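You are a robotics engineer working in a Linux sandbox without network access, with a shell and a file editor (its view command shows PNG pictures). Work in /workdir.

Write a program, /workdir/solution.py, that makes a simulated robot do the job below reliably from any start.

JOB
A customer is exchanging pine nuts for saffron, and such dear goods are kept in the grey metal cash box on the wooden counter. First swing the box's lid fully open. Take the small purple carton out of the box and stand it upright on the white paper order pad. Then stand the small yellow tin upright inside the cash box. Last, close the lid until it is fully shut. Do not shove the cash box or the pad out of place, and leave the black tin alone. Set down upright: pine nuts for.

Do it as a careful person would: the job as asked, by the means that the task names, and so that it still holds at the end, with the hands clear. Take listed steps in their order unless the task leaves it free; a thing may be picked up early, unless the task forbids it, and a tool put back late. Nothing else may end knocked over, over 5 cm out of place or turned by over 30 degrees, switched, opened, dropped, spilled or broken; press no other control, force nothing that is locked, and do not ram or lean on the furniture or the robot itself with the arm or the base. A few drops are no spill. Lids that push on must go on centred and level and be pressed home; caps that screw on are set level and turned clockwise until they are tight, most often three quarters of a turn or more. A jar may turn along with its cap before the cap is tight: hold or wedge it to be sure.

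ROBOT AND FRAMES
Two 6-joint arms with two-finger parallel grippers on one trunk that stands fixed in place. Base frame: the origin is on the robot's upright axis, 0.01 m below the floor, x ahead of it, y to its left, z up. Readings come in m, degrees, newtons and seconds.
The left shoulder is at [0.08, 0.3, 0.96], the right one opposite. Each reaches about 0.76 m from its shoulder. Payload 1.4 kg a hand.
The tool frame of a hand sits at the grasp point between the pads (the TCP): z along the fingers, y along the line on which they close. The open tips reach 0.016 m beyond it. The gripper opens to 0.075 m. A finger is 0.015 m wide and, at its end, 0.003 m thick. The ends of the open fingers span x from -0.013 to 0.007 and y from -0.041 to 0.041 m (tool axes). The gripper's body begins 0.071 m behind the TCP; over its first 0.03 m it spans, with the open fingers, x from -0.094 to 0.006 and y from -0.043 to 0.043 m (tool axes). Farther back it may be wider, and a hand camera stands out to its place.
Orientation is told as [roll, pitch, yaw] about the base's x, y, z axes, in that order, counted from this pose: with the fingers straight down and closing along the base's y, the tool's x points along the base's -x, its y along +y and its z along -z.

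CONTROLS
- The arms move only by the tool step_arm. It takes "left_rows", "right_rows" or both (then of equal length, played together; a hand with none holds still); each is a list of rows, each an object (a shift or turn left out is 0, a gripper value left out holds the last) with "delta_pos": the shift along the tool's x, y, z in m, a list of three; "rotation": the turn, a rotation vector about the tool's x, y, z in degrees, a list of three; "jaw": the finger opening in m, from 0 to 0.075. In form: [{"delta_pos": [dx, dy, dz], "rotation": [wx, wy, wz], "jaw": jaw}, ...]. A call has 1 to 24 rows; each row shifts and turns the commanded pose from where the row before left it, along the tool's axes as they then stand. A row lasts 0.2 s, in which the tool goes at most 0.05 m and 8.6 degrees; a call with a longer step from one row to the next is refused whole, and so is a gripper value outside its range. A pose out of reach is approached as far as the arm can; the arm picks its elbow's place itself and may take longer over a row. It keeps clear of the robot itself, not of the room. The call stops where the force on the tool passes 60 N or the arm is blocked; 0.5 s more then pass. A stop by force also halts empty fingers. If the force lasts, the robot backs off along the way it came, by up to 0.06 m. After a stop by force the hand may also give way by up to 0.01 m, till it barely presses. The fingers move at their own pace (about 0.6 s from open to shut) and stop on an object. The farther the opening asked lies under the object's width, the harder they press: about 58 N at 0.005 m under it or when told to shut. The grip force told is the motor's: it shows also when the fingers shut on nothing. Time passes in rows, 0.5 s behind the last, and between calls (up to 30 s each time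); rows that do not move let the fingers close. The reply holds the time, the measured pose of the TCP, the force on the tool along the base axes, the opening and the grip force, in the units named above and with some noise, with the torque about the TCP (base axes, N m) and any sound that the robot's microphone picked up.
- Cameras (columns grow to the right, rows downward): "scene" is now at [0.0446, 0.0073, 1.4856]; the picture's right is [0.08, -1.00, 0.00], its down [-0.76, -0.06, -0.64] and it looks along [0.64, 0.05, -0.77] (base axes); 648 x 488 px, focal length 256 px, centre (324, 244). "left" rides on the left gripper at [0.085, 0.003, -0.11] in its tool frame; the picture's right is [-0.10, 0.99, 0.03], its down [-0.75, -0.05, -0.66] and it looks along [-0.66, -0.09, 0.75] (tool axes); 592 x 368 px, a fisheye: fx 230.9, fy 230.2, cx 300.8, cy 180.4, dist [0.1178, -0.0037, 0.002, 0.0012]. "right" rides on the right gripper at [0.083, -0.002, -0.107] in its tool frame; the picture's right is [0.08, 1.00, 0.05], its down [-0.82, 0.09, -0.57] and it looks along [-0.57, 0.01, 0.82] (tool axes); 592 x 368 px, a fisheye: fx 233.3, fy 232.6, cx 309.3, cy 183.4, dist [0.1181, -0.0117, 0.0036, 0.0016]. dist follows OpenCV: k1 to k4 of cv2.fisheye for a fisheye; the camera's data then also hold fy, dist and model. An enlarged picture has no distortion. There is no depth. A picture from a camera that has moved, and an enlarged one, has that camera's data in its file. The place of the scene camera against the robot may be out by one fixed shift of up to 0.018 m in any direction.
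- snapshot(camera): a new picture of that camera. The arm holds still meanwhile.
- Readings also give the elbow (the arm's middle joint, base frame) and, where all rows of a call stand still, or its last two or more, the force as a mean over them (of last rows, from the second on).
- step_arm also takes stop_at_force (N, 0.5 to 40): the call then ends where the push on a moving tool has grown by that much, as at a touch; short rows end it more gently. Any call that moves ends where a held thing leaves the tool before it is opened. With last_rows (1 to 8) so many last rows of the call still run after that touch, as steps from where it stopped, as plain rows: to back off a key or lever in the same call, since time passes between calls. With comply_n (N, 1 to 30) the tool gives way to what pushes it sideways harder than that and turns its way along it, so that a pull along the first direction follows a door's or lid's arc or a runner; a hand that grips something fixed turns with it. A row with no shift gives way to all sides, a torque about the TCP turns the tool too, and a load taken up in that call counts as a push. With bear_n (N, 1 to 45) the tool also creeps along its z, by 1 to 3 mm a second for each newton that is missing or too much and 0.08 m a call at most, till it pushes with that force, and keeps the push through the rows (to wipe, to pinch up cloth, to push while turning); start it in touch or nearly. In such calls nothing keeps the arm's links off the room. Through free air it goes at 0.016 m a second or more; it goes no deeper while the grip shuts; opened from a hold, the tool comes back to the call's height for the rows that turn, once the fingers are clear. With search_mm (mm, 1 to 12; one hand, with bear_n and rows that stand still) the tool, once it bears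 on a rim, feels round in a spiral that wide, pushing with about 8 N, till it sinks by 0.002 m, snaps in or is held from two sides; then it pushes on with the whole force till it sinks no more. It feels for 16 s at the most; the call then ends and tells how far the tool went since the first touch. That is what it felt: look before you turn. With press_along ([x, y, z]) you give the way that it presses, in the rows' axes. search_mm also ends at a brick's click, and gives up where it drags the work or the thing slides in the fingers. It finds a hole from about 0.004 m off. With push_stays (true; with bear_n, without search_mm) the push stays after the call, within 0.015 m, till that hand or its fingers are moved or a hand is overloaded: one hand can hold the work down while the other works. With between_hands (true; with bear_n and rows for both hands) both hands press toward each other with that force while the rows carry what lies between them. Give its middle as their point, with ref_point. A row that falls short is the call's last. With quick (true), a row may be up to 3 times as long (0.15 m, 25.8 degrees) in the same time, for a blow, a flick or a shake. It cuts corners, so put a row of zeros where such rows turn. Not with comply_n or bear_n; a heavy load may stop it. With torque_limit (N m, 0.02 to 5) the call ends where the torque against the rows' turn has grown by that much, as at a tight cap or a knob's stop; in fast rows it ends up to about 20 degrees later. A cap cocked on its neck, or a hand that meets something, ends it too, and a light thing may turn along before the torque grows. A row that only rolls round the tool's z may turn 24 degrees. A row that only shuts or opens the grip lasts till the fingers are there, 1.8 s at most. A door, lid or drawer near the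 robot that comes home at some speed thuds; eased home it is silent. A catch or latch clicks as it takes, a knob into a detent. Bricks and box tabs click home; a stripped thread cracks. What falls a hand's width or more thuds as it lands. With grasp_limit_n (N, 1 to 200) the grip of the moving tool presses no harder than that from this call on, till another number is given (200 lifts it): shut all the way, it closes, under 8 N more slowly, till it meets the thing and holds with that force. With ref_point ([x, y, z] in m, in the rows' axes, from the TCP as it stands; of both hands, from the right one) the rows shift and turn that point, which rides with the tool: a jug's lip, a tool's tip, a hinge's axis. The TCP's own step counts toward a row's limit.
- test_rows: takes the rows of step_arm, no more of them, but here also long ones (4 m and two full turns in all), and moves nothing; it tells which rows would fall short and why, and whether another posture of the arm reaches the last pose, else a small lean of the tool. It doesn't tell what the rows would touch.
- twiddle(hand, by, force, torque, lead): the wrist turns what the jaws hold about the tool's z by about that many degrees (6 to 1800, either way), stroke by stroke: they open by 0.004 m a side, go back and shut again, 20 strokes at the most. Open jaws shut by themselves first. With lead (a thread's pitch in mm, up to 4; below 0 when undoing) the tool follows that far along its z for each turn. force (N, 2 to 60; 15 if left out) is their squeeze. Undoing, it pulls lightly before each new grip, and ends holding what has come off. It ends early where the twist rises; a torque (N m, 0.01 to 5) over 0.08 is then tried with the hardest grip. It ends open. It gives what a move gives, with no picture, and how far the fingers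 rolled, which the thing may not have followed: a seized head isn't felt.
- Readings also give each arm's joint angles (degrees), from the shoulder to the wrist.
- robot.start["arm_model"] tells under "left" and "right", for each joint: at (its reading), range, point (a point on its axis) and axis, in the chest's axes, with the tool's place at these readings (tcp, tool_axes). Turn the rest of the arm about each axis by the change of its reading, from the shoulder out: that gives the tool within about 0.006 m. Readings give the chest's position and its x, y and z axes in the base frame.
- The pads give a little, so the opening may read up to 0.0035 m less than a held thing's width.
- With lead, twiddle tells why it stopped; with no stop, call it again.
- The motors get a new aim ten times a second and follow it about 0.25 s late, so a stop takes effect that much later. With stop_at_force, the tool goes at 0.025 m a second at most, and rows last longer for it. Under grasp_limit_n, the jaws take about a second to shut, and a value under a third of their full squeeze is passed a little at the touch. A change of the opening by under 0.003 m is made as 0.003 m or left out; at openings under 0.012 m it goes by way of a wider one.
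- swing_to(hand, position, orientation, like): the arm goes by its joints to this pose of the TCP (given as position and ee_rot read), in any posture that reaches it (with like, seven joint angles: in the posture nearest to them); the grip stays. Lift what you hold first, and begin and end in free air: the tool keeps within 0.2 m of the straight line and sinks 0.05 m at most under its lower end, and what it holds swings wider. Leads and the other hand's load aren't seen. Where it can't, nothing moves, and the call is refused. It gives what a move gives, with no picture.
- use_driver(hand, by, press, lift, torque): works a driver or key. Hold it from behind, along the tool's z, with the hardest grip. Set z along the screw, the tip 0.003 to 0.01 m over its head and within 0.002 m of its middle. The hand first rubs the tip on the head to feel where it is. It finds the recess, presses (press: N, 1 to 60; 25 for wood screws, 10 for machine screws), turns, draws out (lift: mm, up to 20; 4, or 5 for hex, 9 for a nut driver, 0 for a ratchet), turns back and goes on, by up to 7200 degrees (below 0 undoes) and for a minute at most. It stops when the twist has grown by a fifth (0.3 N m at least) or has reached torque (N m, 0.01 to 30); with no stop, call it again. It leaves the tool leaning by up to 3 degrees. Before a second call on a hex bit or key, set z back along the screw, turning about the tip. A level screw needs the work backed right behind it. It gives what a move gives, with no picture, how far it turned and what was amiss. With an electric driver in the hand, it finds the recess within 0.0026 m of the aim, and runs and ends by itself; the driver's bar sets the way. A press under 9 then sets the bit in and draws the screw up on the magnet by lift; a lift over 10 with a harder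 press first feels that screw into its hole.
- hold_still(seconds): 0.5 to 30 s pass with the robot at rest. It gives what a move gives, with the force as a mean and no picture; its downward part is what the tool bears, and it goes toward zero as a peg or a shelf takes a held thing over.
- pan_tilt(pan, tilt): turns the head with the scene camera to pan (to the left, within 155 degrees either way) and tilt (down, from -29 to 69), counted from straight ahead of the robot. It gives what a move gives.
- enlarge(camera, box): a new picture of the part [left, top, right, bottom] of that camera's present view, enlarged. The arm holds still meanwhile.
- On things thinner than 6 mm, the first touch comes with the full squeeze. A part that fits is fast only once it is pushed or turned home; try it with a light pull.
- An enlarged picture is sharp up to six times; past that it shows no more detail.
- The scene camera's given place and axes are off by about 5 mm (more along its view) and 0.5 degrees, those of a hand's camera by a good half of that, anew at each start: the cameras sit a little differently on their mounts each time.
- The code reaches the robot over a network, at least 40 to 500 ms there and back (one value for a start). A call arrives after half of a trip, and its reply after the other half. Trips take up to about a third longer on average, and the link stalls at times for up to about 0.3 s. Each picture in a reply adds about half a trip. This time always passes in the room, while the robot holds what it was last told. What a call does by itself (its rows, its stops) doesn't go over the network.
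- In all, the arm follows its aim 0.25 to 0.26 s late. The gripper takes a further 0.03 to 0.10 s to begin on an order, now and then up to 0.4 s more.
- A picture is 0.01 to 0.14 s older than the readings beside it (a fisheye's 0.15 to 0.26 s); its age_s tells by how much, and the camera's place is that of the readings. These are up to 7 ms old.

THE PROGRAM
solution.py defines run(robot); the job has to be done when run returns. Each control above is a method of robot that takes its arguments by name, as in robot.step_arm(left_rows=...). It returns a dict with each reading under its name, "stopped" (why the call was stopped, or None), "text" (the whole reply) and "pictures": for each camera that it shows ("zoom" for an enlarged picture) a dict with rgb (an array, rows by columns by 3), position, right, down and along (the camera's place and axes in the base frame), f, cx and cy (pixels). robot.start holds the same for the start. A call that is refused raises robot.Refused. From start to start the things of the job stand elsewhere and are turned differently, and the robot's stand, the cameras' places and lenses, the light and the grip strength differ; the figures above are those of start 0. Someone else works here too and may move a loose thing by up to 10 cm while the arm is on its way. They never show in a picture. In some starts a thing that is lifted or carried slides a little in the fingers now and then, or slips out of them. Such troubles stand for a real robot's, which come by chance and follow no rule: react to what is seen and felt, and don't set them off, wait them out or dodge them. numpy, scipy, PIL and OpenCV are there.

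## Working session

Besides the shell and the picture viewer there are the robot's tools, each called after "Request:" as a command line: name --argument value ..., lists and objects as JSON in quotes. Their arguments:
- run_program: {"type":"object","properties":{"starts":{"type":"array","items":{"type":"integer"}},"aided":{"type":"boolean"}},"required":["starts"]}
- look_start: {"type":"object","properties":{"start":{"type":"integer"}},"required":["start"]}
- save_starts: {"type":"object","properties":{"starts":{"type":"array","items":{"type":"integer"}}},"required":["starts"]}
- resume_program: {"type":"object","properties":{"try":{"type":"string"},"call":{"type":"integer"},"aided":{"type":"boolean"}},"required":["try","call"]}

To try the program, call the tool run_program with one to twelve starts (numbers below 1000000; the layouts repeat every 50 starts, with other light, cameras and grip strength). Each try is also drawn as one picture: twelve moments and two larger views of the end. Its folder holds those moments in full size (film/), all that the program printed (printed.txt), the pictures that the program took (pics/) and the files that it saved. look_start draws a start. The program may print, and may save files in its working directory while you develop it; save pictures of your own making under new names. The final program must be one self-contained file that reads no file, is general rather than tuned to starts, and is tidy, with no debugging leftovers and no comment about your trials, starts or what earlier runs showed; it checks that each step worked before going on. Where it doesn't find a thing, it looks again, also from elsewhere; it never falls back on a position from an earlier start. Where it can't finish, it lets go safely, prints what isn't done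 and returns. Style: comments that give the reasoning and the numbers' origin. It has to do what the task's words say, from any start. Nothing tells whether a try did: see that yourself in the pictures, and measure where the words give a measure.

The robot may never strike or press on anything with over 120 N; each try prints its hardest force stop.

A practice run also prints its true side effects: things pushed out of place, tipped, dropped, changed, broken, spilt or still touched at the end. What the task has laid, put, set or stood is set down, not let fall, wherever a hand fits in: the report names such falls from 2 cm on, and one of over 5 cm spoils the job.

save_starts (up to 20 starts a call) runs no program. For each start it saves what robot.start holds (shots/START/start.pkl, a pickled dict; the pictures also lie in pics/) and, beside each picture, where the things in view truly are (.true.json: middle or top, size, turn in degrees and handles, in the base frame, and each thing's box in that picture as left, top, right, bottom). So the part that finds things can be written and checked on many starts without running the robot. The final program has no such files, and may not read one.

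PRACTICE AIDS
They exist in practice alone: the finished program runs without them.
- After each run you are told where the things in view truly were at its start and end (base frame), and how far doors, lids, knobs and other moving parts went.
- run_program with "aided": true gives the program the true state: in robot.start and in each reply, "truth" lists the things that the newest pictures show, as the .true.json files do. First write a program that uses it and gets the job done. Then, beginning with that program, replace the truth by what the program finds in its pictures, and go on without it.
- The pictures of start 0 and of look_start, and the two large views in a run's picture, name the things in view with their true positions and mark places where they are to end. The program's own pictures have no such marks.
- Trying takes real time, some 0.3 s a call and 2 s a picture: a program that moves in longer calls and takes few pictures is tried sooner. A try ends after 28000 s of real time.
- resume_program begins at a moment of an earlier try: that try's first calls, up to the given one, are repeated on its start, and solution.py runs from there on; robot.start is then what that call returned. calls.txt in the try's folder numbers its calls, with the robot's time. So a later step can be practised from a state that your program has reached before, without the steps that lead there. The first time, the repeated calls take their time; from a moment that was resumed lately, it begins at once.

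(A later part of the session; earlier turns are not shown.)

```bash
cd /workdir; cat src/e_lid.py
```

```text
# ---------------------------------------------------------------- the lid

class LidHand:
    """A hand at the front of the cash box, with one finger above the other and the camera toward the other arm."""

    RIM = 0.170             # from the hinge to the lid's front wall

    def __init__(self, arm, head, box):
        self.arm, self.head = arm, head
        # The box as the head sees it, and as this arm's own readings place it.
        self.seen = self.box = box
        self.ahead, self.leftward = level(box.heading), level(box.heading + 90)
        # The hand's heading against the box's, and how far left of the lock it works.
        self.skew = self.aside = 0

    def directions(self, angle):
        """Along the lid away from the hinge, and the way in which it opens."""
        swing = turn(self.leftward, angle)
        return swing @ -self.ahead, swing @ UP

    def rim(self, angle, inward=0.0):
        return (self.box.at(Box.HINGE) + self.aside * self.leftward
                + (self.RIM * self.box.scale - inward) * self.directions(angle)[0])

    def hand(self, point, tilt=80, deep=0.0, opening=OPEN):
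        """The pose that has the lower fingertip so deep beyond the point."""
        axes = hand_axes(self.box.heading + self.skew, tilt, -90 * self.arm.outward)
        return point - axes @ self.lower_tip(opening) + deep * axes[:, 2], axes

    def lower_tip(self, opening):
        return np.array([0, self.arm.outward * opening / 2, TIP])

    def before(self, height, gap=0.0, *posture):
        """In front of the shut box; heights count from the seam between box and lid."""
        return self.hand(self.rim(0) - gap * self.ahead + height * UP, *posture)

    def bearing(self, angle, pose, inward=0.0):
        """The aim that bears the lid's weight, 2.3 N at the rim and none at 75 degrees, where it balances."""
        outward, opening = self.directions(angle)
        return self.arm.pushing(*pose, 2.3 * np.cos(np.radians(angle + 15)) * opening - inward * outward)

    def aim_at_lock(self, reach):
        """Correct the box's place, sideways and in height, by where the hand's camera sees the lock."""
        view, lock = self.arm.look(), self.box.lock()
        score, seen = lock.best_shift(view, Lock.colour(view), np.array([self.leftward, UP]), reach)
        note("lock", view, seen, score)
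        say("lock shift", (seen.foot - lock.foot) * 1000, score)
        if score > Lock.least_score:
            self.box = self.box.moved(seen.foot - lock.foot)

    def touch(self, expected):
        """Creep up to the box; False if the finger misses it.

        The box slides at less force than the arm feels, but the head sees it move by 0.6 mm.
        """
        arm, edge = self.arm, self.head.rear_edge(self.seen)
        while (arm.aim - expected) @ self.ahead < 0.05 and arm.joints(arm.aim, arm.aim_axes)[2] > Arm.LOWEST[2] + 2:
            arm.shift(0.004 * self.ahead + np.clip(0.4 * (expected - arm.position), -0.002, 0.002) * UP)
            nudge = np.correlate(self.head.rear_edge(self.seen), edge, "full").argmax() - len(edge) + 1
            if nudge >= 3:
                say("touched", nudge * 0.2, (arm.position - expected) * 1000)
                self.box = self.box.moved((arm.position - expected) @ self.ahead * self.ahead)
                self.seen = self.seen.moved(0.0002 * nudge * self.ahead)
                return True
        return False

    def follow_box(self, seen):
        """Keep up with a box that the head has seen move."""
        self.box, self.seen = self.box.moved(seen.foot - self.seen.foot), seen


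class Lifter(LidHand):
    """The right hand: it pinches the lip above the lock, near its left end, to pull the catch open."""

    TILT, JAWS, ASIDE = 85, 0.032, 0.016

    def at_lip(self, gap=0.0, above=0.0):
        """The lip is 10 mm thick and begins just above the seam."""
        self.aside = self.ASIDE
        return self.before(0.006 + above, gap, self.TILT, 0, 0)

    def is_clear_of(self, tin, least=0.015):
        return min(hand_gap(tin.points(), *self.at_lip(gap), self.JAWS) for gap in (0, 0.025, 0.05)) > least

    def clear_spots(self, spots, tin):
        """The nearest of the spots where the tin is well out of this hand's way and not in the other's."""
        spots = [spot for spot in spots if (self.seen.foot - spot) @ self.leftward > 0.1
                 and self.is_clear_of(tin.moved(spot - tin.foot), 0.035)]
        return sorted(spots, key=lambda spot: np.linalg.norm(spot - tin.foot))[:12]

    def waiting(self):
        """A pose between the lip and the arm's park: drawn in, but with the wrist already bent."""
        arm = self.arm
        there, home = arm.joints(*self.at_lip(0.04, 0.08)), arm.joints(arm.home[:3], hand_axes(*arm.home[3:]))
        return arm.pose(there + (home - there) * [0.5, 1, 1, 0.4, 0, 0])

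    def pinch_lip(self):
        arm = self.arm
        arm.travel(*self.waiting(), jaw=self.JAWS, step=0.045)
        arm.travel(*self.at_lip(0.04, 0.08))
        # At the lip's height the lower finger would hide the lock.
        arm.move(*self.at_lip(0.04, 0.05), step=0.015)
        self.aim_at_lock(0.055)
        for _ in range(4):
            arm.move(*self.at_lip(0.035, 0.018), step=0.015)
            self.aim_at_lock(0.028)
            arm.follow([self.at_lip(0.035), self.at_lip(0.02)], step=0.008)
            arm.settle(self.at_lip()[0], 0.0015, np.array([self.leftward, UP]))
            if self.touch(self.at_lip()[0]):
                arm.set_jaws(0, grasp_limit_n=200)
                say("lip", arm.width, (arm.position - self.at_lip()[0]) * 1000)
                if 0.004 < arm.width < 0.015:
                    return True
                arm.set_jaws(self.JAWS)
            arm.move(*self.at_lip(0.035), step=0.015)
        return False

    def let_go(self):
        """The camera lies under the other hand and has to come out sideways."""
        arm = self.arm
        arm.move(arm.position, arm.axes, step=0.004)
        arm.set_jaws(self.JAWS)
        say("gone 1")
        arm.shift(-0.04 * arm.aim_axes[:, 2], step=0.01)
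        arm.shift((self.at_lip(0, 0.09)[0] - arm.aim) * UP - 0.16 * self.leftward, step=0.02)
        say("gone 2")
        arm.travel(*self.waiting())
        arm.park()


class Swinger(LidHand):
    """The left hand: it holds the box down while the catch is pulled, and swings the lid."""

    DEPTH = 0.029           # from the lid's rim to the inside of its top
    NAIL_TILT = 43

    def __init__(self, arm, head, box):
        super().__init__(arm, head, box)

        def ease(skew):
            self.skew = skew
            slack = arm.slack([self.before(-0.04, 0.06), self.before(0.07, 0.06),
                               self.hooking(62, 0.02, 3), self.hooking(3, -0.04)])
            bend = abs(arm.joints(*self.before(0))[4])
            position, axes = self.stretched(self.rim(Box.STOP), 80, 0.02)
            short = max((self.hand(self.rim(Box.STOP), 103, 0.02)[0] - position) @ self.ahead, 0)
            return 4 * min(slack, 8) - 0.5 * max(bend, 25) - abs(skew) - 30 * axes[2, 2] - 2000 * short

        self.skew = self.swing_skew = max((-22, -15, -8, 0, 8, 15), key=ease)
        self.nail_skew = self.sag = 0

    def stretched(self, point, tilt, *fingers):
        """The hand's pose at a point, with the wrist lowered as far as the reach demands."""
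        while tilt < 103 and self.arm.joints(*self.hand(point, tilt, *fingers))[2] < Arm.LOWEST[2] + 6:
            tilt += 1
        position, axes = self.hand(point, tilt, *fingers)
        return self.arm.reachable(position, axes, 3), axes

    def hooking(self, angle, deep, pull=0.0, below=0.0, opening=OPEN):
        """The lower finger lies so deep under the lid's front wall, flat from 80 degrees on, and pulls it outward."""
        tilt = np.interp(angle, (0, 30, 62, 80, Box.STOP), (53, 82, 100, 100, 80))
        return self.bearing(angle, self.stretched(self.rim(angle, 0.003 + below), tilt, deep, opening), -pull)

    def locate(self):
        """Sight the lock and touch the wall beside it; False if the finger misses the box."""
        arm, self.skew, self.aside = self.arm, self.swing_skew, 0
        arm.travel(*self.before(0.07, 0.05), jaw=OPEN)
        arm.move(*self.before(0.01, 0.05))
        self.aim_at_lock(0.05)
        for gap in (0.04, 0.015, 0.015):
            arm.move(*self.before(-0.022, gap))
            touched, touch = self.touch(self.before(-0.022)[0]), arm.position
            arm.move(*self.before(-0.03, 0.025), step=0.01)
            # With the distance known the sighting gives the true height: was it the wall, not the lip?
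            self.aim_at_lock(0.024)
            say("touch height", (touch - self.before(0)[0])[2])
            if touched and -0.036 < (touch - self.before(0)[0])[2] < -0.006:
                break
        arm.park()
        return touched

    def at_seam(self, height, gap=0.0, aside=0.0):
        """The nail's pose: fingers steep, a finger's width beyond the end of the lip; flatter high up, for reach."""
        self.skew, self.aside = self.nail_skew, 0.052 + aside
        return self.before(height, gap, self.NAIL_TILT + 14 * ramp(height, 0.04, 0.09))

    def feel_top(self):
        """The fingers sag less when they point down, so the height is felt anew, on the lid's top."""
        arm, top = self.arm, self.at_seam(0.032, -0.025)[0]
        arm.travel(*self.at_seam(0.09, -0.025), jaw=OPEN)
        arm.move(top + 0.015 * UP, step=0.012)
        arm.lower(top - 0.05 * UP)
        say("top", (arm.position - top) * 1000)
        self.sag = (top - arm.position)[2]
        self.box = self.box.moved(-self.sag * UP)
        arm.follow([self.at_seam(0.055, gap) for gap in (-0.025, 0.025)], step=0.012)

    def set_nail(self, aside):
        """Put the lower fingertip against the lid's wall, from where it can slide down into the seam."""
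        arm, wall = self.arm, self.at_seam(0.012, 0, aside)
        arm.move(wall[0] - 0.025 * self.ahead, wall[1], step=0.012)
        arm.settle(wall[0], 0.002, np.array([self.leftward, UP]))
        arm.follow([wall, arm.pushing(*wall, 2 * self.ahead - UP, self.lower_tip(OPEN))], step=0.005)
        say("nail", self.tip() * 1000, arm.joints(arm.position, arm.axes))

    def tip(self):
        """How far the lower fingertip is ahead of, left of and above its place in the seam."""
        return (self.arm.position + self.arm.axes @ self.lower_tip(OPEN) - self.rim(0)) @ turn(UP, self.box.heading)

    def swing_up(self, start):
        """Lead the lid right to its stop; falling there, it could throw the box over.

        The finger's friction brakes it. A pinch this deep would jam and lever the box about.
        """
        arm, deep, poses = self.arm, self.DEPTH * self.box.scale, []
        for angle, self.skew in np.linspace((start + 5, self.skew), (56, self.swing_skew), 10):
            self.box = self.box.moved(self.sag / 10 * UP)
            poses.append(self.hooking(angle, np.interp(angle, (35, 56), (0.02, deep))))
        arm.follow(poses[:5], step=0.01)
        say("half", (arm.position - arm.aim) * 1000, arm.joints(arm.position, arm.axes) - arm.joints(arm.aim, arm.aim_axes))
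        arm.follow(poses[5:], step=0.01)
        say("inside", (arm.position - arm.aim) * 1000, arm.joints(arm.position, arm.axes) - arm.joints(arm.aim, arm.aim_axes))
        for angles in ((62, 65), (71, 74), (78, 82), (86, 89), (92, 95), (98, 101), (104,)):
            arm.follow([self.hooking(angle, deep, 2.5) for angle in angles], step=0.005)
            say("arc", angles[-1], (arm.position - arm.aim) * 1000, arm.joints(arm.position, arm.axes) - arm.joints(arm.aim, arm.aim_axes))
        arm.move(*self.hooking(Box.STOP - 2, deep, below=0.025), step=0.005)
        say("let go")
        arm.withdraw()

    def pinch(self, deep):
        """Take the open lid by its front wall; the lower finger goes first, so that it lies flat."""
        arm = self.arm
        arm.travel(*self.hooking(Box.STOP, -0.05, below=0.025), jaw=OPEN)
        arm.move(*self.hooking(Box.STOP, deep, below=0.025), step=0.008)
        for opening in (OPEN, 0.055, 0.035, 0.02):
            arm.move(*self.hooking(Box.STOP, deep, 1, opening=opening), jaw=opening, step=0.008, grasp_limit_n=20)
        arm.set_jaws(0)
        say("pinched", arm.width, (arm.position - arm.aim) * 1000)

    def let_down(self, deep):
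        """Draw the lid past its balance, let it ride down on the lower finger and slip that out."""
        arm = self.arm
        for angles in ((103, 101), (98, 95), (91, 87), range(82, 59, -5)):
            arm.follow([self.hooking(angle, deep, 0.5, opening=0.012) for angle in angles], step=0.004, jaw=0)
            say("pull", angles[-1], arm.width, (arm.position - arm.aim) * 1000)
        for opening in (0.035, 0.055, OPEN):
            arm.move(*self.hooking(58, deep, opening=opening), jaw=opening, step=0.008)
        arm.follow([self.hooking(angle, 0.017) for angle in range(54, 3, -5)], step=0.01)
        say("low")
        arm.move(*self.hooking(2, -0.04), step=0.004)
        say("out", arm.heard)
        arm.park()

    def press(self, force):
        """Push down on the front of the lid."""
        arm = self.arm
        spot = self.box.at((-0.06, 0, Box.size[2]))
        axes = hand_axes(arm.bearing_of(spot), 50)
        arm.travel(spot + 0.06 * UP, axes, jaw=0.03)
        arm.follow([(spot + 0.01 * UP, axes), arm.pushing(spot, axes, -force * UP)], step=0.01)
        say("pressed", force, arm.heard)
        arm.move(spot + 0.07 * UP, axes)
        arm.park()

    def close(self):
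        # Where the fingers would have to point upward to reach the lip, take the rim nearer to the arm.
        self.skew = self.swing_skew
        for self.aside in (0, 0.045, 0.09):
            if self.hooking(Box.STOP, 0.024)[1][2, 2] < 0.09:
                break
        say("aside", self.aside)
        for deep in (0.024, 0.032, 0.04, 0.05):
            self.arm.heard = ""
            self.pinch(deep)
            self.let_down(deep)
            if not self.head.sees_lid_up(self.seen):
                break
        else:
            raise Failure("the lid does not come down")
        for force in (6, 20):
            if "click" not in self.arm.heard:
                self.press(force)
        if "click" not in self.arm.heard:
            raise Failure("the lid is down, but its catch was not heard to click")


class Catch:
    """Both hands' work on the catch.

    The catch holds up to three times the box's weight, and the shut lid covers
    all that the box could be held down by, save the top of its wall in the
    1.5 mm seam. So the left hand hooks a fingertip in there like a nail while
    the right one tugs at the lip. The left upper finger stops the lid's jump.
    """

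    AJAR = 15               # degrees; the finger then lies under the lid's rim and above the carton
    REST = (7, 12)          # N up at the lip and down in the seam between tugs; 7 N keep a freed lid ajar
    TUGS = range(12, 49, 4)     # N; catches take up to about 42 N

    def __init__(self, swinger, lifter):
        self.swinger, self.lifter = swinger, lifter
        self.left, self.right = swinger.arm, lifter.arm
        self.nail = self.lip = None

    def strain(self, lift, down):
        """The aims for these forces.

        A push keeps the nail in the seam; the pinch and the counter's friction bear it.
        The hands also pull apart along the seam, which helps their aims to pass each other.
        """
        push, apart = (4.5 + 0.2 * down) * self.swinger.ahead, min(0.3 * lift, 5) * self.swinger.leftward
        return {self.left: self.left.pushing(*self.nail, push + apart - down * UP, self.swinger.lower_tip(OPEN)),
                self.right: self.right.pushing(*self.lip, lift * UP - apart - 0.7 * push, (0, 0, TIP))}

    def tug(self, lift):
        """The aims from rest up to a tug and back, 8 N apart; the box's own weight takes 4 N of it."""
        levels = np.linspace(self.REST, (lift, max(lift - 4, self.REST[1])), 2 + (lift - 8) // 8)
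        return [self.strain(*forces) for forces in (*levels[1:], *levels[::-1])]

    def spread(self, spare):
        """Turn the hands apart until their aims can pass each other: in a tug these lie 0.3 m above and below them."""
        swinger, lifter = self.swinger, self.lifter
        for lifter.skew in range(6, 35, 4):
            swinger.nail_skew = -22 - lifter.skew / 2
            self.nail, self.lip = swinger.at_seam(0, 0.005, -spare), lifter.at_lip()
            way = [{self.left: swinger.at_seam(0.06, 0.03), self.right: lifter.at_lip(0.03)}, self.strain(0, 0),
                   *self.tug(self.TUGS[-1])]
            if self.right.slack([lifter.at_lip(0.04, 0.08), lifter.at_lip(0.04), self.lip]) > 6 and can_pass(way):
                break
        say("spread", lifter.skew, swinger.nail_skew)

    def seat_nail(self):
        """Slide the fingertip down the lid's wall, slowly, or it would skip the seam. True if it stays there."""
        swinger, left = self.swinger, self.left
        axes, self.lip = left.axes, (self.right.position, self.right.axes)
        for down in (2, 3, 4, 5, 6, 7, 9, 12):
            self.nail = left.position - swinger.tip()[1] * swinger.leftward, axes
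            move_together(self.strain(2, down), 0.25)
            say("seat", down, swinger.tip() * 1000)
        if -0.014 < swinger.tip()[2] < 0.008:
            return True
        self.relax()
        return False

    def relax(self):
        move_together({self.left: self.nail, self.right: self.lip})

    def pull(self):
        """Tug harder and harder; a lasting pull the robot would take for a blocked arm. True once the lid is ajar."""
        for lift in self.TUGS:
            aims = self.tug(lift)
            done = can_pass(aims) and play(aims, quick=True)
            say("pull", lift, done, self.swinger.tip() * 1000, (self.right.position - self.lip[0]) * 1000, self.right.width)
            if not done or self.right.width < 0.004:
                break
            if self.right.position[2] > self.lip[0][2] + 0.012:
                return True
        self.relax()
        return False

    def hand_over(self):
        """Ease both hands off together and bring the nail's finger up under the lid."""
        swinger, lifter, (position, axes) = self.swinger, self.lifter, self.lip
        rim = swinger.rim(self.AJAR)
        move_together({self.left: swinger.hand(rim - 0.008 * UP, swinger.NAIL_TILT, 0.024),
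                       self.right: self.right.pushing(position + rim - swinger.rim(0), axes, 3.5 * UP)})
        say("relaxed", swinger.tip() * 1000, (self.right.position - position) * 1000, self.right.width)
        self.left.move(*swinger.bearing(self.AJAR, swinger.hand(rim, 55, 0.026), 1), step=0.005)
        say("propped", swinger.tip() * 1000, (self.right.position - position) * 1000, self.right.width)

    def open(self):
        """True if the lid ends lying on the left hand's lower finger."""
        swinger, lifter = self.swinger, self.lifter
        if not swinger.locate():
            return False
        # About half of the left hand's correction is the head's error, and so holds for the right one too.
        lifter.seen, lifter.box = swinger.seen, swinger.seen.moved((swinger.box.foot - swinger.seen.foot) / 2)
        ajar = False
        if lifter.pinch_lip():
            swinger.follow_box(lifter.seen)
            swinger.feel_top()
            for aside in (0, 0.005, 0.01):
                swinger.set_nail(aside)
                if self.seat_nail():
                    ajar = self.pull()
                    break
        if ajar:
            self.hand_over()
        lifter.let_go()
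        say("lifter gone", swinger.tip() * 1000)
        return ajar
```

```bash
cd /workdir; cat src/f_carry.py src/g_job.py
```

```text
# ---------------------------------------------------------------- carrying things

LIFT = 0.085                # carried things clear the tins and the box's wall (0.06) though the arm sags
TILTS = (-45, -40, 10, 18, 25, 32, 40, 45, 50, 55, 60)  # those that lie 90 degrees apart can stand a thing up
AWKWARD, HOPELESS = 40, 150     # costs of a trip from which a detour is sought, and from which it is given up

# A stance is the TCP's x, y and z with the hand's heading and tilt.
Grip = namedtuple("Grip", "cost arm stance width opening bite")


def pose_of(stance):
    return stance[:3], hand_axes(*stance[3:])


def shifted(stance, by):
    return stance + [*by, 0, 0]


def grip_stance(thing, heading, tilt, past, below):
    """A lying thing is taken nearer to its top end, and the fingertips stay off the counter."""
    spot = thing.foot + 0.008 * thing.axes[:, 2] + past * np.sign(tilt) * level(heading)
    return np.array([*spot[:2], thing.foot[2] + max(thing.height - below, TIP + 0.008), heading, tilt])


def within_reach(arm, stance):
    return np.array([*arm.reachable(*pose_of(stance)), *stance[3:]])


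class Room:
    """What stands on the counter, as a cloud of points, and how a hand can get in between."""

    def __init__(self, view, box, solids, harmless):
        """solids and harmless are lists of the points of known things."""
        pitch, heights = 0.012, COUNTER + np.arange(0, 0.25, 0.03)
        xs, ys = np.arange(0.22, 0.85, pitch), np.arange(-0.55, box.foot[1] + 0.08, pitch)
        points = grid(xs, ys, heights).reshape(len(xs), len(ys), -1, 3)
        filled = view.sample(cv2.blur(view.wood * ramp(view.light, -1.1, -0.7), (5, 5)), points) < 0.45
        # The floor may have the colour of wood too, but the counter is the largest patch of it.
        patches = label(~filled[..., 0])[0]
        counter = patches == np.bincount(patches[patches > 0]).argmax()
        free = distance_transform_edt(np.pad(counter, 1), pitch)[1:-1, 1:-1] > 0.045
        behind_edge = np.logical_or.accumulate(counter)
        # The counter's front edge looks like 2 cm more of its top.
        inland = distance_transform_edt(behind_edge, pitch) - 0.02
        self.inland = RegularGridInterpolator((xs, ys), inland, bounds_error=False, fill_value=1.0)
        free &= (inland > 0.045) & (xs[:, None] < 0.62) & (ys > -0.32)
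        self.free_spots = [spot for spot in points[::3, ::3, 0][free[::3, ::3]]
                           if np.linalg.norm(np.vstack(solids) - spot, axis=1).min() > 0.045]
        # Unknown things stand where neither wood nor a known thing shows. They are as high
        # as a tin at least, and may reach up for as long as no wood shows behind them.
        filled &= behind_edge[..., None]
        for known in solids + harmless:
            screen = Screen(view.eye, known.mean(0))
            filled[filled] = beyond_outline(screen.hull(known), screen.flat(points[filled])) > 0.008
        columns = np.logical_and.accumulate(filled, axis=2)
        columns[..., :3] = columns[..., :1]
        self.points = np.vstack([points[columns], *solids])

    def strain(self, arm, stance, opening):
        """The cost of going down to a stance: joints near their limits, things near the hand, awkward angles."""
        bearing, own = arm.bearing_of(stance[:3]), shifted(stance, arm.offset)
        position, axes = pose_of(own)
        slack = arm.slack([(position + 0.005 * UP, axes)])
        if slack < 2 or stance[2] + axes[2] @ CAMERA < COUNTER + 0.025:
            return np.inf
        high = within_reach(arm, shifted(own, LIFT * UP))
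        slack = min(slack, arm.slack([pose_of(high)]))
        if slack < 2:
            return np.inf
        spare = arm.slack([pose_of(shifted(own, 0.025 * UP + 0.02 * level(bearing)))])
        near = self.points[np.linalg.norm(self.points - stance[:3], axis=1) < 0.3] + arm.offset
        gap = min(hand_gap(near, *pose_of(each), opening) for each in (own, high))
        return (8 * ramp(slack, 8, 0) + 22 * ramp(spare, 5, -40) + 10 * ramp(gap, 0.025, 0)
                + 3000 * max(0.004 - gap, 0) + 0.2 * abs(stance[4] - 25) + 0.04 * abs(stance[3] - bearing))

    def grips(self, arms, things, wanted=None):
        """The cheapest grips on any of the things, the first being preferred.

        They are sorted by what cannot change while a thing is carried: the arm,
        the gripped width, the bite and the way in which the thing's top points in the hand.
        """
        best = {}
        for arm, thing, tilt in product(arms, things, TILTS):
            bearing = arm.bearing_of(thing.foot)
            # A tin that slips may roll a hand's length, so spots near the counter's edge cost more.
            spot_cost = (20 * ramp(self.inland(thing.foot[:2])[0], 0.12, 0.05)
                         + 200 * min(np.linalg.norm(thing.foot - things[0].foot), 0.06))
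            for (heading, width), bite in product(thing.holds(), thing.bites[:1 + (tilt >= 40)]):
                key = arm, width, bite, *np.round(thing.axes[:, 2] @ hand_axes(heading, tilt), 2)
                if wanted is not None and key not in wanted:
                    continue
                stance = grip_stance(thing, bearing + wrap(heading - bearing), tilt, *bite)
                # Wide jaws forgive more error of aim, narrow ones fit in beside a wall.
                for opening in {min(width + play, OPEN) for play in (0.012, 0.026)}:
                    cost = (spot_cost + self.strain(arm, stance, opening) + 400 * (width + 0.026 - opening)
                            + 8 * thing.bites.index(bite))
                    if cost < (best[key].cost if key in best else HOPELESS):
                        best[key] = Grip(cost, arm, stance, width, opening, bite)
        return best

    def plan(self, arms, thing, goals, stops):
        """The cost of the trip and the grips with which to take the thing and to set it down.

        It goes upright to one of the goals, or else to a stop from which the
        other hand, or the same in a better posture, can take it on.
        """
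        def placed(spots, lie=UPRIGHT):
            return [type(thing)(spot, heading, thing.scale, lie) for spot in spots for heading in thing.headings(lie)]

        def trip(starts, ends):
            return min(((starts[key].cost + ends[key].cost, starts[key], ends[key]) for key in starts if key in ends),
                       key=lambda option: option[0], default=(np.inf, None, None))

        # A thing that has fallen over is first stood up, wherever that is easy.
        here = self.grips(arms, [thing])
        there = self.grips(arms, placed(goals if thing.lie == UPRIGHT else [*goals, *stops]))
        best = trip(here, there)
        self.info = f"direct {best[0]:.0f}"
        for stop in placed(stops, ON_FACE if thing.lie == ON_HEAD else thing.lie) if best[0] > AWKWARD else ():
            cost, take, put = trip(here, self.grips(arms, [stop], here))
            if cost + 20 < best[0]:
                cost += 20 + trip(self.grips(arms, [stop], there), there)[0]
                best = min(best, (cost, take, put), key=lambda option: option[0])
        return best

    def go(self, arm, end, **options):
        """Move through the air to a stance, drawing the hand in on the way as far as keeps it clear."""
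        heading, fingers = heading_of(np.cross(arm.aim_axes[:, 1], UP)), arm.aim_axes[:, 2]
        start = np.array([*arm.aim, heading, heading_of((-fingers[2], fingers @ level(heading)))])

        def path(pulls):
            corners = [start, *(shifted(stance, -pull * level(arm.bearing_of(stance[:3])))
                                for stance, pull in zip((start, end), pulls)), end]
            return [within_reach(arm, stance) for first, second in zip(corners, corners[1:])
                    for stance in np.linspace(first, second, 1 + int(np.ceil(
                        max(abs(second - first) / [0.02, 0.02, 0.02, 7, 7]))))[1:]]

        def risk(stances):
            poses = [pose_of(stance) for stance in stances]
            gaps = np.array([hand_gap(self.points + arm.offset, *pose, OPEN) for pose in poses])
            return (np.maximum(1 - gaps / 0.04, 0) ** 2).sum() + 0.01 * len(poses) + max(-arm.slack(poses), 0)

        stances = min(map(path, product((0, 0.05, 0.1, 0.16), repeat=2)), key=risk)
        say("go", len(stances), risk(stances))
        arm.follow([pose_of(stance) for stance in stances], **options)


class Errand:
    """Takes one thing with one hand and stands it elsewhere."""

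    def __init__(self, room, thing, take, put):
        self.room, self.thing, self.take, self.put, self.arm = room, thing, take, put, take.arm

    def do(self):
        """True if the thing was set down, and so did not slip out on the way."""
        done = self.pick_up() and self.set_down()
        self.room.go(self.arm, self.arm.home, jaw=OPEN)
        return done

    def sight(self, expected, reach):
        """Where the hand's camera sees the thing, or None."""
        view = self.arm.look()
        # The cameras sit differently on their brackets; some need more distance to see so far down.
        for _ in range(3):
            if not view.shows(expected.middle):
                self.arm.shift(-0.025 * level(self.take.stance[3]), step=0.01)
                view = self.arm.look()
        image = expected.colour(view)
        score, seen = expected.best_shift(view, image, Screen(view.eye, expected.middle).axes, reach)
        seen, share = seen.fitted(view, image, (0.02, 0.02, 0.02, 2, 0.01))
        note("hand", view, seen, share)
        say("sight", (seen.foot - expected.foot) * 1000, seen.heading - expected.heading, score, share)
        return expected.moved(seen.foot - expected.foot) if score > 0.2 and share > 0.15 else None

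    def over(self, thing, height):
        return shifted(grip_stance(thing, *self.take.stance[3:], *self.take.bite), height * UP)

    def rise(self, stance):
        """Go straight up from where the hand is, as far as the reach lets it."""
        arm = self.arm
        low = np.array([*arm.aim[:2], arm.position[2], *stance[3:]])
        arm.follow([pose_of(within_reach(arm, shifted(low, height * UP)))
                    for height in np.linspace(0.01, LIFT + 0.01, 6)], step=0.01)

    def pick_up(self):
        """False if it has to be planned anew."""
        arm, take = self.arm, self.take
        seen = self.thing.moved(arm.offset)
        self.room.go(arm, shifted(self.over(seen, LIFT), -0.04 * level(take.stance[3])), jaw=take.opening)
        seen = self.sight(seen, 0.045)
        if seen is None:
            return False
        # A large difference from the head's view means that the thing has been moved, unless it repeats.
        offset = seen.foot - self.thing.foot
        surprise = min(np.linalg.norm((offset - known)[:2]) for known in (arm.offset, arm.doubted_offset))
        arm.doubted_offset = offset
        say("offset", offset * 1000)
        if surprise > 0.028:
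            return False
        arm.offset = offset
        if arm.slack([pose_of(shifted(grip.stance, offset)) for grip in (take, self.put)]) < 0:
            return False
        across = level(take.stance[3] + 90)
        # The jaws open only some mm wider than the carton is long; if a tip lands on it, try to either side.
        for aside in (0, 0.003, -0.003, 0.006, -0.006):
            arm.move(*pose_of(within_reach(arm, self.over(seen, 0.052))), step=0.01)
            seen = self.sight(seen, 0.02)
            if seen is None:
                return False
            target = self.over(seen, 0)[:3] + aside * across
            arm.settle(target, 0.001, across[None])
            if arm.lower(target, steer=0.6):
                break
        else:
            self.rise(take.stance)
            return False
        arm.offset = seen.foot - self.thing.foot
        say("down", (arm.position - target) * 1000)
        note("down", arm.look(), seen, 0)
        arm.set_jaws(0, grasp_limit_n=seen.squeeze)
        say("gripped", arm.width, take.width)
        if abs(arm.width - take.width) > 0.009:
            arm.set_jaws(take.opening)
            self.rise(take.stance)
            return False
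        self.rise(take.stance)
        return self.holding()

    def holding(self):
        say("holding", self.arm.width)
        return self.arm.width > self.take.width - 0.012

    def set_down(self):
        arm = self.arm
        stance = shifted(self.put.stance, arm.offset)
        self.room.go(arm, shifted(stance, (LIFT + 0.01) * UP))
        if not self.holding():
            return False
        arm.follow([pose_of(within_reach(arm, shifted(stance, height * UP))) for height in (0.07, 0.05)], step=0.01)
        if self.holding() and arm.lower(stance[:3] + 0.015 * UP, steer=0.6):
            arm.lower(stance[:3] - 0.03 * UP)
        say("standing", (arm.position - stance[:3]) * 1000)
        held = self.holding()
        arm.shift(0.005 * UP)
        arm.set_jaws(self.put.opening)
        say("released")
        self.rise(stance)
        say("risen")
        return held


# ---------------------------------------------------------------- the job

TRIES = 3


class Job:
    def __init__(self, robot):
        self.head, self.left, self.right = Head(robot), Arm(robot, "left"), Arm(robot, "right")
        self.arms = self.left, self.right
        self.lid = self.pad = self.lock = None
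        self.lid_is_up = False

    def find(self, kind):
        """Look for a thing with the head, then with the head turned, then with each hand."""
        for direction in ((), (12, 56), (-28, 44)):
            self.head.look(*direction)
            if thing := self.head.find(kind):
                return thing
        for arm in self.arms:
            arm.travel(arm.base + [0.3, -0.05 * arm.outward, 0.2], hand_axes(-35 * arm.outward, 35))
            thing = search(arm.look(), kind)
            arm.park()
            if thing:
                return thing
        raise Failure(f"the {kind.name} is nowhere to be seen")

    def track_box(self):
        """Follow the box by its lock, which shows whether the lid is up or down."""
        self.head.look()
        lock = self.head.lock_of(self.lid.seen) or self.lock
        say("pushed", (lock.foot - self.lock.foot) * 1000)
        self.lid.follow_box(self.lid.seen.moved(lock.foot - self.lock.foot))
        self.lock = lock

    def bring(self, kind, goals, arrived):
        """Carry a thing, in several legs if need be, until it has been set down and the head sees it stand there."""
        box, set_down = self.lid.seen, True
        for _ in range(12):
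            thing = self.find(kind)
            if set_down and thing.lie == UPRIGHT and arrived(thing):
                return
            other = self.head.find(Tin if kind is Carton else Carton)
            solids = [box.cloud(Box.STOP * self.lid_is_up), *([other.points()] if other else [])]
            room = Room(self.head.view, box, solids, [self.pad.points(), thing.points()])
            stops = [*room.free_spots, *(box.at(grid((-0.01, -0.03), (-0.04, -0.065), [0.004])) if kind is Carton else [])]
            cost, take, put = room.plan(self.arms, thing, goals(room, thing), stops)
            say("plan", room.info, cost, take and (take.arm.side, float(take.width)), take and take.stance * [100, 100, 100, 1, 1], put and put.stance * [100, 100, 100, 1, 1])
            if take is None or take.cost + put.cost > HOPELESS:
                raise Failure(f"no hand can bring the {kind.name} to its place")
            set_down = Errand(room, thing, take, put).do()
        raise Failure(f"the {kind.name} does not get to its place")

    def open_lid(self):
        self.right.park()
        self.left.park()
        self.pad = self.find(Pad)
        place = self.find(Box).foot
        for attempt in range(TRIES):
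            box = self.find(Box)
            if np.linalg.norm(box.foot - place) > 0.035:
                raise Failure("another try would shove the cash box out of place")
            self.lid = swinger = Swinger(self.left, self.head, box)
            self.lock = self.head.lock_of(box) or box.lock()
            lifter = Lifter(self.right, self.head, box)
            catch = Catch(swinger, lifter)
            catch.spread(0.03 + 0.007 * attempt)
            self.bring(Tin, lambda room, tin: lifter.clear_spots(room.free_spots, tin), lifter.is_clear_of)
            if catch.open():
                swinger.swing_up(Catch.AJAR)
            else:
                self.left.withdraw()
            self.track_box()
            self.lid_is_up = self.head.sees_lid_up(swinger.seen)
            if self.lid_is_up:
                for hand in (swinger, lifter):
                    hand.arm.offset = (hand.box.foot - hand.seen.foot) @ hand.ahead * hand.ahead
                return
        raise Failure("the lid does not come up")

    def take_carton_out(self):
        pad = self.pad = self.find(Pad)
        nearer = -level(self.right.bearing_of(pad.foot))
        ray = self.head.view.eye - pad.foot

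        def on_pad(carton):
            """The head takes it to stand on the counter, so on the pad it is a little nearer than it seems."""
            return pad.covers(carton.foot + ray * pad.height / ray[2], 0.018)

        self.bring(Carton, lambda *_: [pad.foot + pad.height * UP + by * nearer for by in (0, 0.01, 0.02)], on_pad)

    def put_tin_in(self):
        box = self.lid.seen
        self.bring(Tin, lambda *_: box.at(grid((-0.005, -0.025), (0, -0.03, -0.06), [0.004])),
                   lambda tin: box.covers(tin.foot, 0.015))

    def close_lid(self):
        self.track_box()
        self.lid.close()

    def stand_clear(self):
        """Ease off, set down what a hand still carries, let go and park."""
        move_together({arm: arm.attainable(arm.position, arm.axes) for arm in self.arms})
        for arm in self.arms:
            # Carton and tin are wider than any part of the lid that is pinched.
            if arm.squeeze > 3 and arm.width > 0.025:
                arm.lower(COUNTER * UP)
            arm.set_jaws(min(arm.width + 0.02, OPEN))
        for arm in self.arms:
            arm.withdraw()


def run(robot):
    job = Job(robot)
    steps = [("open the lid", job.open_lid), ("stand the carton on the pad", job.take_carton_out),
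             ("stand the tin in the box", job.put_tin_in), ("shut the lid", job.close_lid)]
    for number, (_, step) in enumerate(steps):
        try:
            step()
        except (Failure, robot.Refused) as trouble:
            with suppress(robot.Refused):
                job.stand_clear()
            print(f"Not done: {', '.join(name for name, _ in steps[number:])} ({trouble}).")
            return
    print("Done.")
```

```bash
cd /workdir; ls runs | tail -12; grep -v '^ ' runs/095_start116/log.txt | sed 's/  */ /g; s/\[ /[/g; s/ \]/]/g' | grep -v 'seat [2-9] ' | cut -c1-210
```

```text
094_start116
094_start117
094_start118
094_start119
095_start116
095_start120
095_start121
095_start122
095_start123
095_start124
095_start125
095_start128
#7 see order pad [0.621 -0.281 0.9] -18.67 0.979 score 0.7833 || lid -0.0 box 0,0 y0 t0 carton [0.53, -0.013, 0.938] t0 y83 tin [0.487, -0.195, 0.933] t0 y-74
#10 see cash box [0.535 -0.021 0.9] -7.291 0.9606 score 0.9 || lid -0.0 box 0,0 y0 t0
#13 see cash box [0.535 -0.021 0.9] -7.26 0.9601 score 0.9 || lid -0.0 box 0,0 y0 t0
#14 see head lock [0.455 -0.01 0.919] -7.26 0.9601 score 0.5781 || lid -0.0 box 0,0 y0 t0
#15 spread 6 -25 || lid -0.0 box 0,0 y0 t0
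#18 see yellow tin [0.474 -0.197 0.9] -0.0004614 0.9695 score 0.9 || lid -0.0 box 0,0 y0 t0
#23 see lock [0.451 -0.01 0.951] -7.26 0.9601 score 0.5538 || lid -0.0 box 0,0 y0 t0
#23 lock shift [0. 0. 31.7] 0.5538 || lid -0.0 box 0,0 y0 t0
#51 touched 0.8 [3.3 -1. -0.4] || lid -0.0 box 1,0 y0 t0 carton [0.504, -0.057, 0.938] t0 y82
#54 see lock [0.455 -0.01 0.948] -7.26 0.9601 score 0.3783 || lid -0.0 box 1,0 y0 t0
#54 lock shift [0. 0. -3.3] 0.3783 || lid -0.0 box 1,0 y0 t0
#54 touch height -0.01905 || lid -0.0 box 1,0 y0 t0
#62 see lock [0.456 0.011 0.922] -7.26 0.9601 score 0.4965 || lid -0.0 box 1,0 y0 t0
#62 lock shift [2.7 21.5 -11.7] 0.4965 || lid -0.0 box 1,0 y0 t0
#65 see lock [0.457 0.018 0.915] -7.26 0.9601 score 0.3643 || lid -0.0 box 1,0 y0 t0
#65 lock shift [0.8 6.6 -6.7] 0.3643 || lid -0.0 box 1,0 y0 t0
#101 touched 0.6 [34.4 -1.2 1.6] || lid -0.0 box 2,1 y-1 t0 carton [0.505, -0.056, 0.938] t0 y81
#102 lip 0 [0.5 3.9 -11.7] || lid -0.0 box 3,1 y-1 t0 carton [0.505, -0.055, 0.938] t0 y81
#107 see lock [0.49 0.004 0.905] -7.26 0.9601 score 0.405 || lid -0.0 box 3,1 y-1 t0 carton [0.506, -0.055, 0.938] t0 y81
#107 lock shift [-1.3 -9.9 -10.] 0.405 || lid -0.0 box 3,1 y-1 t0
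#129 touched 1.6 [11.5 3.5 0.2] || lid -0.0 box 7,2 y-2 t0 carton [0.508, -0.053, 0.938] t0 y79
#130 lip 0.0075 [0.6 5.1 -5.5] || lid -0.0 box 7,2 y-3 t0 carton [0.509, -0.052, 0.938] t0 y79
#143 held up [6.7 7.7 5.9 6.3 5.9 6.3 7.6 11.2 14.9 18.9] || lid -0.0 box 8,2 y-3 t0
#143 top [1.5 2.7 -6.1] || lid -0.0 box 8,2 y-3 t0
#150 nail [6.9 2.1 15.7] [-25.9 14.4 92.7 28.7 -3.3 -85.6] || lid -0.0 box 8,2 y-3 t0
#158 seat 12 [13.7 11.6 -8.9] || lid 0.0 box 8,2 y-3 t0
#160 pull 12 True [13.7 12.7 -9.4] [-1.4 0.7 1.1] 0.0078 || lid 0.1 box 8,2 y-3 t0
#162 pull 16 True [13.7 12.8 -9.4] [-1.4 0.3 1.7] 0.0075 || lid 0.1 box 8,2 y-3 t0
#164 pull 20 True [17.8 14.2 -8.] [1.4 2.3 25.9] 0.0082 || lid 8.6 box 8,2 y-3 t0 carton [0.51, -0.052, 0.938] t0 y79
#165 relaxed [20.9 -2.5 13.9] [3.3 -2.1 33.9] 0.0078 || lid 11.0 box 8,2 y-3 t0 carton [0.51, -0.053, 0.938] t0 y79
#166 propped [22.6 -4.1 12.2] [3.3 -2.1 33.9] 0.0078 || lid 11.0 box 8,2 y-3 t0
#168 gone 1 || lid 11.2 box 8,2 y-3 t0
#170 gone 2 || lid 9.6 box 8,2 y-3 t0
#173 lifter gone [22.6 -4.1 12.2] || lid 8.8 box 8,2 y-3 t0
#174 half [-3.2 -0.9 -76.6] [0.1 3.2 -8.2 28.1 -1.1 2.2] || lid 11.9 box 19,0 y-6 t0 carton [0.519, -0.052, 0.938] t0 y76
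#175 inside [11.5 -8.4 -58.8] [-0. 2.1 -6.7 22.2 -0.5 0.5] || lid 31.9 box 36,3 y-12 t0 carton [0.532, -0.043, 0.938] t0 y69
#176 arc 65 [21.1 -15.2 -62.] [-0.4 2.9 -6.2 20.2 0. 0.7] || lid 47.8 box 36,3 y-12 t0
#177 arc 74 [21.7 -20. -58.8] [-0.7 3.9 -7. 18.4 -0.1 1.] || lid 59.9 box 36,3 y-12 t0
#178 arc 82 [19.8 -23.4 -58.7] [-1.1 4.6 -7.4 17. -0.3 1.4] || lid 69.2 box 36,3 y-12 t0
#179 arc 89 [19.2 -24. -56.5] [-1.1 6.5 -10.2 16.9 -0.2 1.6] || lid 77.2 box 36,3 y-12 t0
#180 arc 95 [18.9 -22.1 -59.8] [-1.1 8.4 -12.8 17.4 0.1 1.7] || lid 105.0 box 36,3 y-12 t0
#181 arc 101 [20.8 -20.1 -63.6] [-0.8 13.3 -21.5 21. 0. 1.8] || lid 105.0 box 36,3 y-12 t0
#182 arc 104 [18.2 -18.5 -72.3] [-0.9 16.1 -25.5 22. 0.5 2.] || lid 105.0 box 36,3 y-12 t0
#183 let go || lid 102.7 box 36,3 y-12 t0
#185 !! None ['heard: click'] || lid -0.0 box 36,3 y-12 t0
#188 see head lock [0.493 0.01 0.919] -7.26 0.9601 score 0.1065 || lid -0.0 box 36,3 y-12 t0
#188 pushed [0. 0. 0.] || lid -0.0 box 36,3 y-12 t0
#190 wood behind 1 || lid -0.0 box 36,3 y-12 t0
#193 see cash box [0.571 -0.017 0.9] -19.56 0.9567 score 0.8833 || lid -0.0 box 36,3 y-12 t0
#200 end || lid -0.0 box 36,3 y-12 t0
```

```bash
cd /workdir; grep -v '^ ' runs/095_start124/log.txt | sed 's/  */ /g; s/\[ /[/g; s/ \]/]/g' | grep -v 'seat [2-9] ' | grep -v 'see ' | cut -c1-170
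```

```text
#15 spread 6 -25 || lid -0.0 box 0,0 y0 t0
#22 lock shift [-0.4 -11.7 3.3] 0.8839 || lid -0.0 box 0,0 y0 t0
#52 touched 0.6 [13.1 0.8 0.9] || lid -0.0 box 1,0 y1 t0 carton [0.518, 0.072, 0.936] t0 y89
#55 lock shift [0.2 5. -6.7] 0.7187 || lid -0.0 box 1,0 y1 t0
#55 touch height -0.0144 || lid -0.0 box 1,0 y1 t0
#63 lock shift [-0.052 -1.666 -1.667] 0.8329 || lid -0.0 box 1,0 y1 t0
#66 lock shift [0. 0. -1.667] 0.6387 || lid -0.0 box 1,0 y1 t0
#89 touched 0.8 [14.9 1.4 1.2] || lid -0.0 box 1,0 y0 t0 carton [0.519, 0.073, 0.936] t0 y88
#90 lip 0.007 [-0.1 1.8 -4.6] || lid 0.0 box 2,0 y0 t0
#100 held up [4.1 4.3 4.4 5.2 8.5 12.5 16.3 20.1] || lid 0.0 box 3,0 y0 t0 carton [0.521, 0.072, 0.936] t0 y88
#100 top [3.9 0.9 3.1] || lid 0.0 box 3,0 y0 t0
#104 nail [-0.7 1. 11.3] [-15.1 7.2 107.4 23. -7.7 -81.5] || lid 0.0 box 3,0 y0 t0
#112 seat 12 [-1.1 8.5 -3.1] || lid 0.0 box 4,-1 y0 t0
#114 pull 12 True [-0.9 8.8 -3.1] [0.3 0.3 1.4] 0.007 || lid 0.1 box 4,-1 y0 t0 carton [0.522, 0.071, 0.936] t0 y88
#116 pull 16 True [-0.2 7.7 -3.4] [0.6 -0.3 2.] 0.007 || lid 0.1 box 5,-3 y0 t0 carton [0.522, 0.07, 0.936] t0 y88
#118 pull 20 True [0.6 7.5 -3.2] [1.1 -0.8 1.7] 0.007 || lid 0.1 box 5,-4 y-1 t0 carton [0.523, 0.069, 0.936] t0 y87
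#120 !! stopped in row 7 (right hand): the held thing left the tool; the commanded pose is now the measured one [] || lid 7.8 box 8,-6 y-2 t0 carton [0.525, 0.068, 0.936]
#120 pull 24 False [24.5 17.5 -5.4] [-3.7 5.3 40.] 0 || lid 7.8 box 8,-6 y-2 t0
#123 gone 1 || lid 7.9 box 4,-7 y-1 t0 carton [0.521, 0.066, 0.936] t0 y87
#125 gone 2 || lid 7.9 box 4,-7 y-1 t0
#128 lifter gone [15.8 12.2 -4.6] || lid 8.0 box 3,-7 y-1 t0 carton [0.52, 0.066, 0.936] t0 y87
#129 !! None ['heard: click'] || lid -0.0 box -3,-6 y1 t0 carton [0.514, 0.067, 0.936] t0 y91
#134 pushed [-3.6 -6.7 0.] || lid -0.0 box -3,-6 y1 t0
#136 wood behind 1 || lid -0.0 box -3,-6 y1 t0
#141 spread 6 -25 || lid -0.0 box -3,-6 y1 t0
#148 lock shift [-0.3 -11.7 3.3] 0.8787 || lid -0.0 box -3,-6 y1 t0
#180 touched 3 [15.4 2. 0.5] || lid -0.0 box -1,-7 y1 t0 carton [0.517, 0.066, 0.936] t0 y91
#183 lock shift [0.1 3.3 -6.7] 0.8395 || lid -0.0 box -1,-7 y1 t0
#183 touch height -0.01479 || lid -0.0 box -1,-7 y1 t0
#191 lock shift [-0.039 -1.666 -1.667] 0.8444 || lid -0.0 box -1,-7 y1 t0
#194 lock shift [0. 0. -1.667] 0.66 || lid -0.0 box -1,-7 y1 t0
#217 touched 0.8 [14.6 2.1 0.1] || lid -0.0 box 0,-7 y1 t0 carton [0.518, 0.066, 0.936] t0 y91
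#218 lip 0.007 [0.7 2.8 -5.1] || lid 0.0 box 2,-6 y1 t0 carton [0.519, 0.067, 0.936] t0 y90
#227 held up [2.3 2. 2.1 4. 8.1 12.1 16.] || lid 0.0 box 3,-7 y1 t0 carton [0.52, 0.066, 0.936] t0 y90
#227 top [2.7 2.4 3.] || lid 0.0 box 3,-7 y1 t0
#231 nail [-1.4 3.9 7.7] [-16.4 7.4 107.6 22.8 -6. -82.4] || lid 0.0 box 3,-7 y1 t0
#239 seat 12 [-1.2 10.5 -3.3] || lid 0.0 box 3,-7 y1 t0
#241 pull 12 True [-0.6 10.4 -3.3] [0.1 -0.1 2.] 0.007 || lid 0.1 box 4,-8 y0 t0 carton [0.521, 0.065, 0.936] t0 y90
#243 pull 16 True [0.8 9.1 -3.5] [1. -1.3 1.9] 0.007 || lid 0.1 box 5,-10 y0 t0 carton [0.522, 0.063, 0.936] t0 y90
#245 pull 20 True [1.7 8.7 -3.3] [1.3 -1.6 1.6] 0.007 || lid 0.1 box 5,-11 y0 t0 carton [0.522, 0.062, 0.936] t0 y89
#247 !! stopped in row 7 (right hand): the held thing left the tool; the commanded pose is now the measured one [] || lid 7.8 box 8,-13 y-2 t0 carton [0.525, 0.061, 0.936
#247 pull 24 False [23.8 19.3 -4.6] [-2.7 4.2 39.7] 0 || lid 7.8 box 8,-13 y-2 t0
#250 gone 1 || lid 7.9 box 4,-15 y-1 t0 carton [0.521, 0.059, 0.936] t0 y89
#252 gone 2 || lid 7.9 box 4,-15 y-1 t0
#255 lifter gone [16.6 13.4 -4.2] || lid 8.0 box 4,-15 y-1 t0
#256 !! None ['heard: click'] || lid -0.0 box -3,-15 y1 t0 carton [0.514, 0.059, 0.936] t0 y93
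#261 pushed [0.5 -8.4 0.] || lid -0.0 box -3,-15 y1 t0
#263 wood behind 1 || lid -0.0 box -3,-15 y1 t0
#269 spread 10 -27 || lid -0.0 box -3,-15 y1 t0
#276 lock shift [-0.2 -11.7 3.3] 0.9175 || lid -0.0 box -3,-15 y1 t0
#308 touched 3.6 [15.6 2. -0.3] || lid -0.0 box 0,-15 y2 t0 carton [0.516, 0.058, 0.936] t0 y93
#311 lock shift [0.1 3.3 -6.7] 0.7336 || lid -0.0 box 0,-15 y2 t0
#311 touch height -0.01566 || lid -0.0 box 0,-15 y2 t0
#320 lock shift [-0. -1.7 -3.3] 0.8514 || lid -0.0 box 0,-15 y2 t0
#323 lock shift [0. 0. -1.667] 0.6343 || lid -0.0 box 0,-15 y2 t0
#347 touched 1.6 [15.8 2.9 0.5] || lid -0.0 box 2,-15 y1 t0 carton [0.519, 0.059, 0.936] t0 y92
#348 lip 0.007 [0.1 3.3 -4.3] || lid 0.0 box 3,-15 y1 t0 carton [0.52, 0.059, 0.936] t0 y92
#357 held up [2.2 1.8 2.2 4.3 8.2 12.1 16.2] || lid 0.0 box 3,-15 y1 t0
#357 top [2.6 2.6 3.2] || lid 0.0 box 3,-15 y1 t0
#361 nail [-1.5 4.8 8.8] [-17.3 8.3 106.2 23.4 -6.4 -81.8] || lid 0.0 box 3,-15 y1 t0
#369 seat 12 [-1.5 11. -3.4] || lid 0.0 box 4,-16 y1 t0
#371 pull 12 True [-1. 11.2 -3.5] [-0.2 0.3 2.2] 0.007 || lid 0.1 box 5,-16 y1 t0
#373 pull 16 True [-0.5 10.5 -3.7] [0.4 -0.2 2.] 0.007 || lid 0.1 box 5,-18 y1 t0 carton [0.522, 0.056, 0.936] t0 y92
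#375 pull 20 True [-0.2 10.3 -3.6] [0.5 -0.4 2.2] 0.007 || lid 0.1 box 5,-18 y0 t0
#377 pull 24 True [0.1 10.2 -3.5] [0.7 -0.7 2.] 0.007 || lid 0.1 box 5,-18 y0 t0
#379 !! stopped in row 7 (right hand): the held thing left the tool; the commanded pose is now the measured one [] || lid 7.9 box 7,-20 y0 t0 carton [0.523, 0.054, 0.936]
#379 pull 28 False [23.8 22.4 -7.8] [-1. 2. 46.5] 0 || lid 7.9 box 7,-20 y0 t0
#382 gone 1 || lid 8.1 box 4,-21 y1 t0 carton [0.52, 0.053, 0.936] t0 y93
#384 gone 2 || lid 8.1 box 4,-22 y1 t0 carton [0.52, 0.052, 0.936] t0 y93
#387 lifter gone [16.8 16.5 -7.2] || lid 8.1 box 3,-22 y2 t0
#388 !! None ['heard: click'] || lid -0.0 box -4,-24 y5 t0 carton [0.512, 0.049, 0.936] t0 y96
#393 pushed [-1.5 -13.4 0.] || lid -0.0 box -4,-24 y5 t0
#395 wood behind 1 || lid -0.0 box -4,-24 y5 t0
#402 end || lid -0.0 box -4,-24 y5 t0
```

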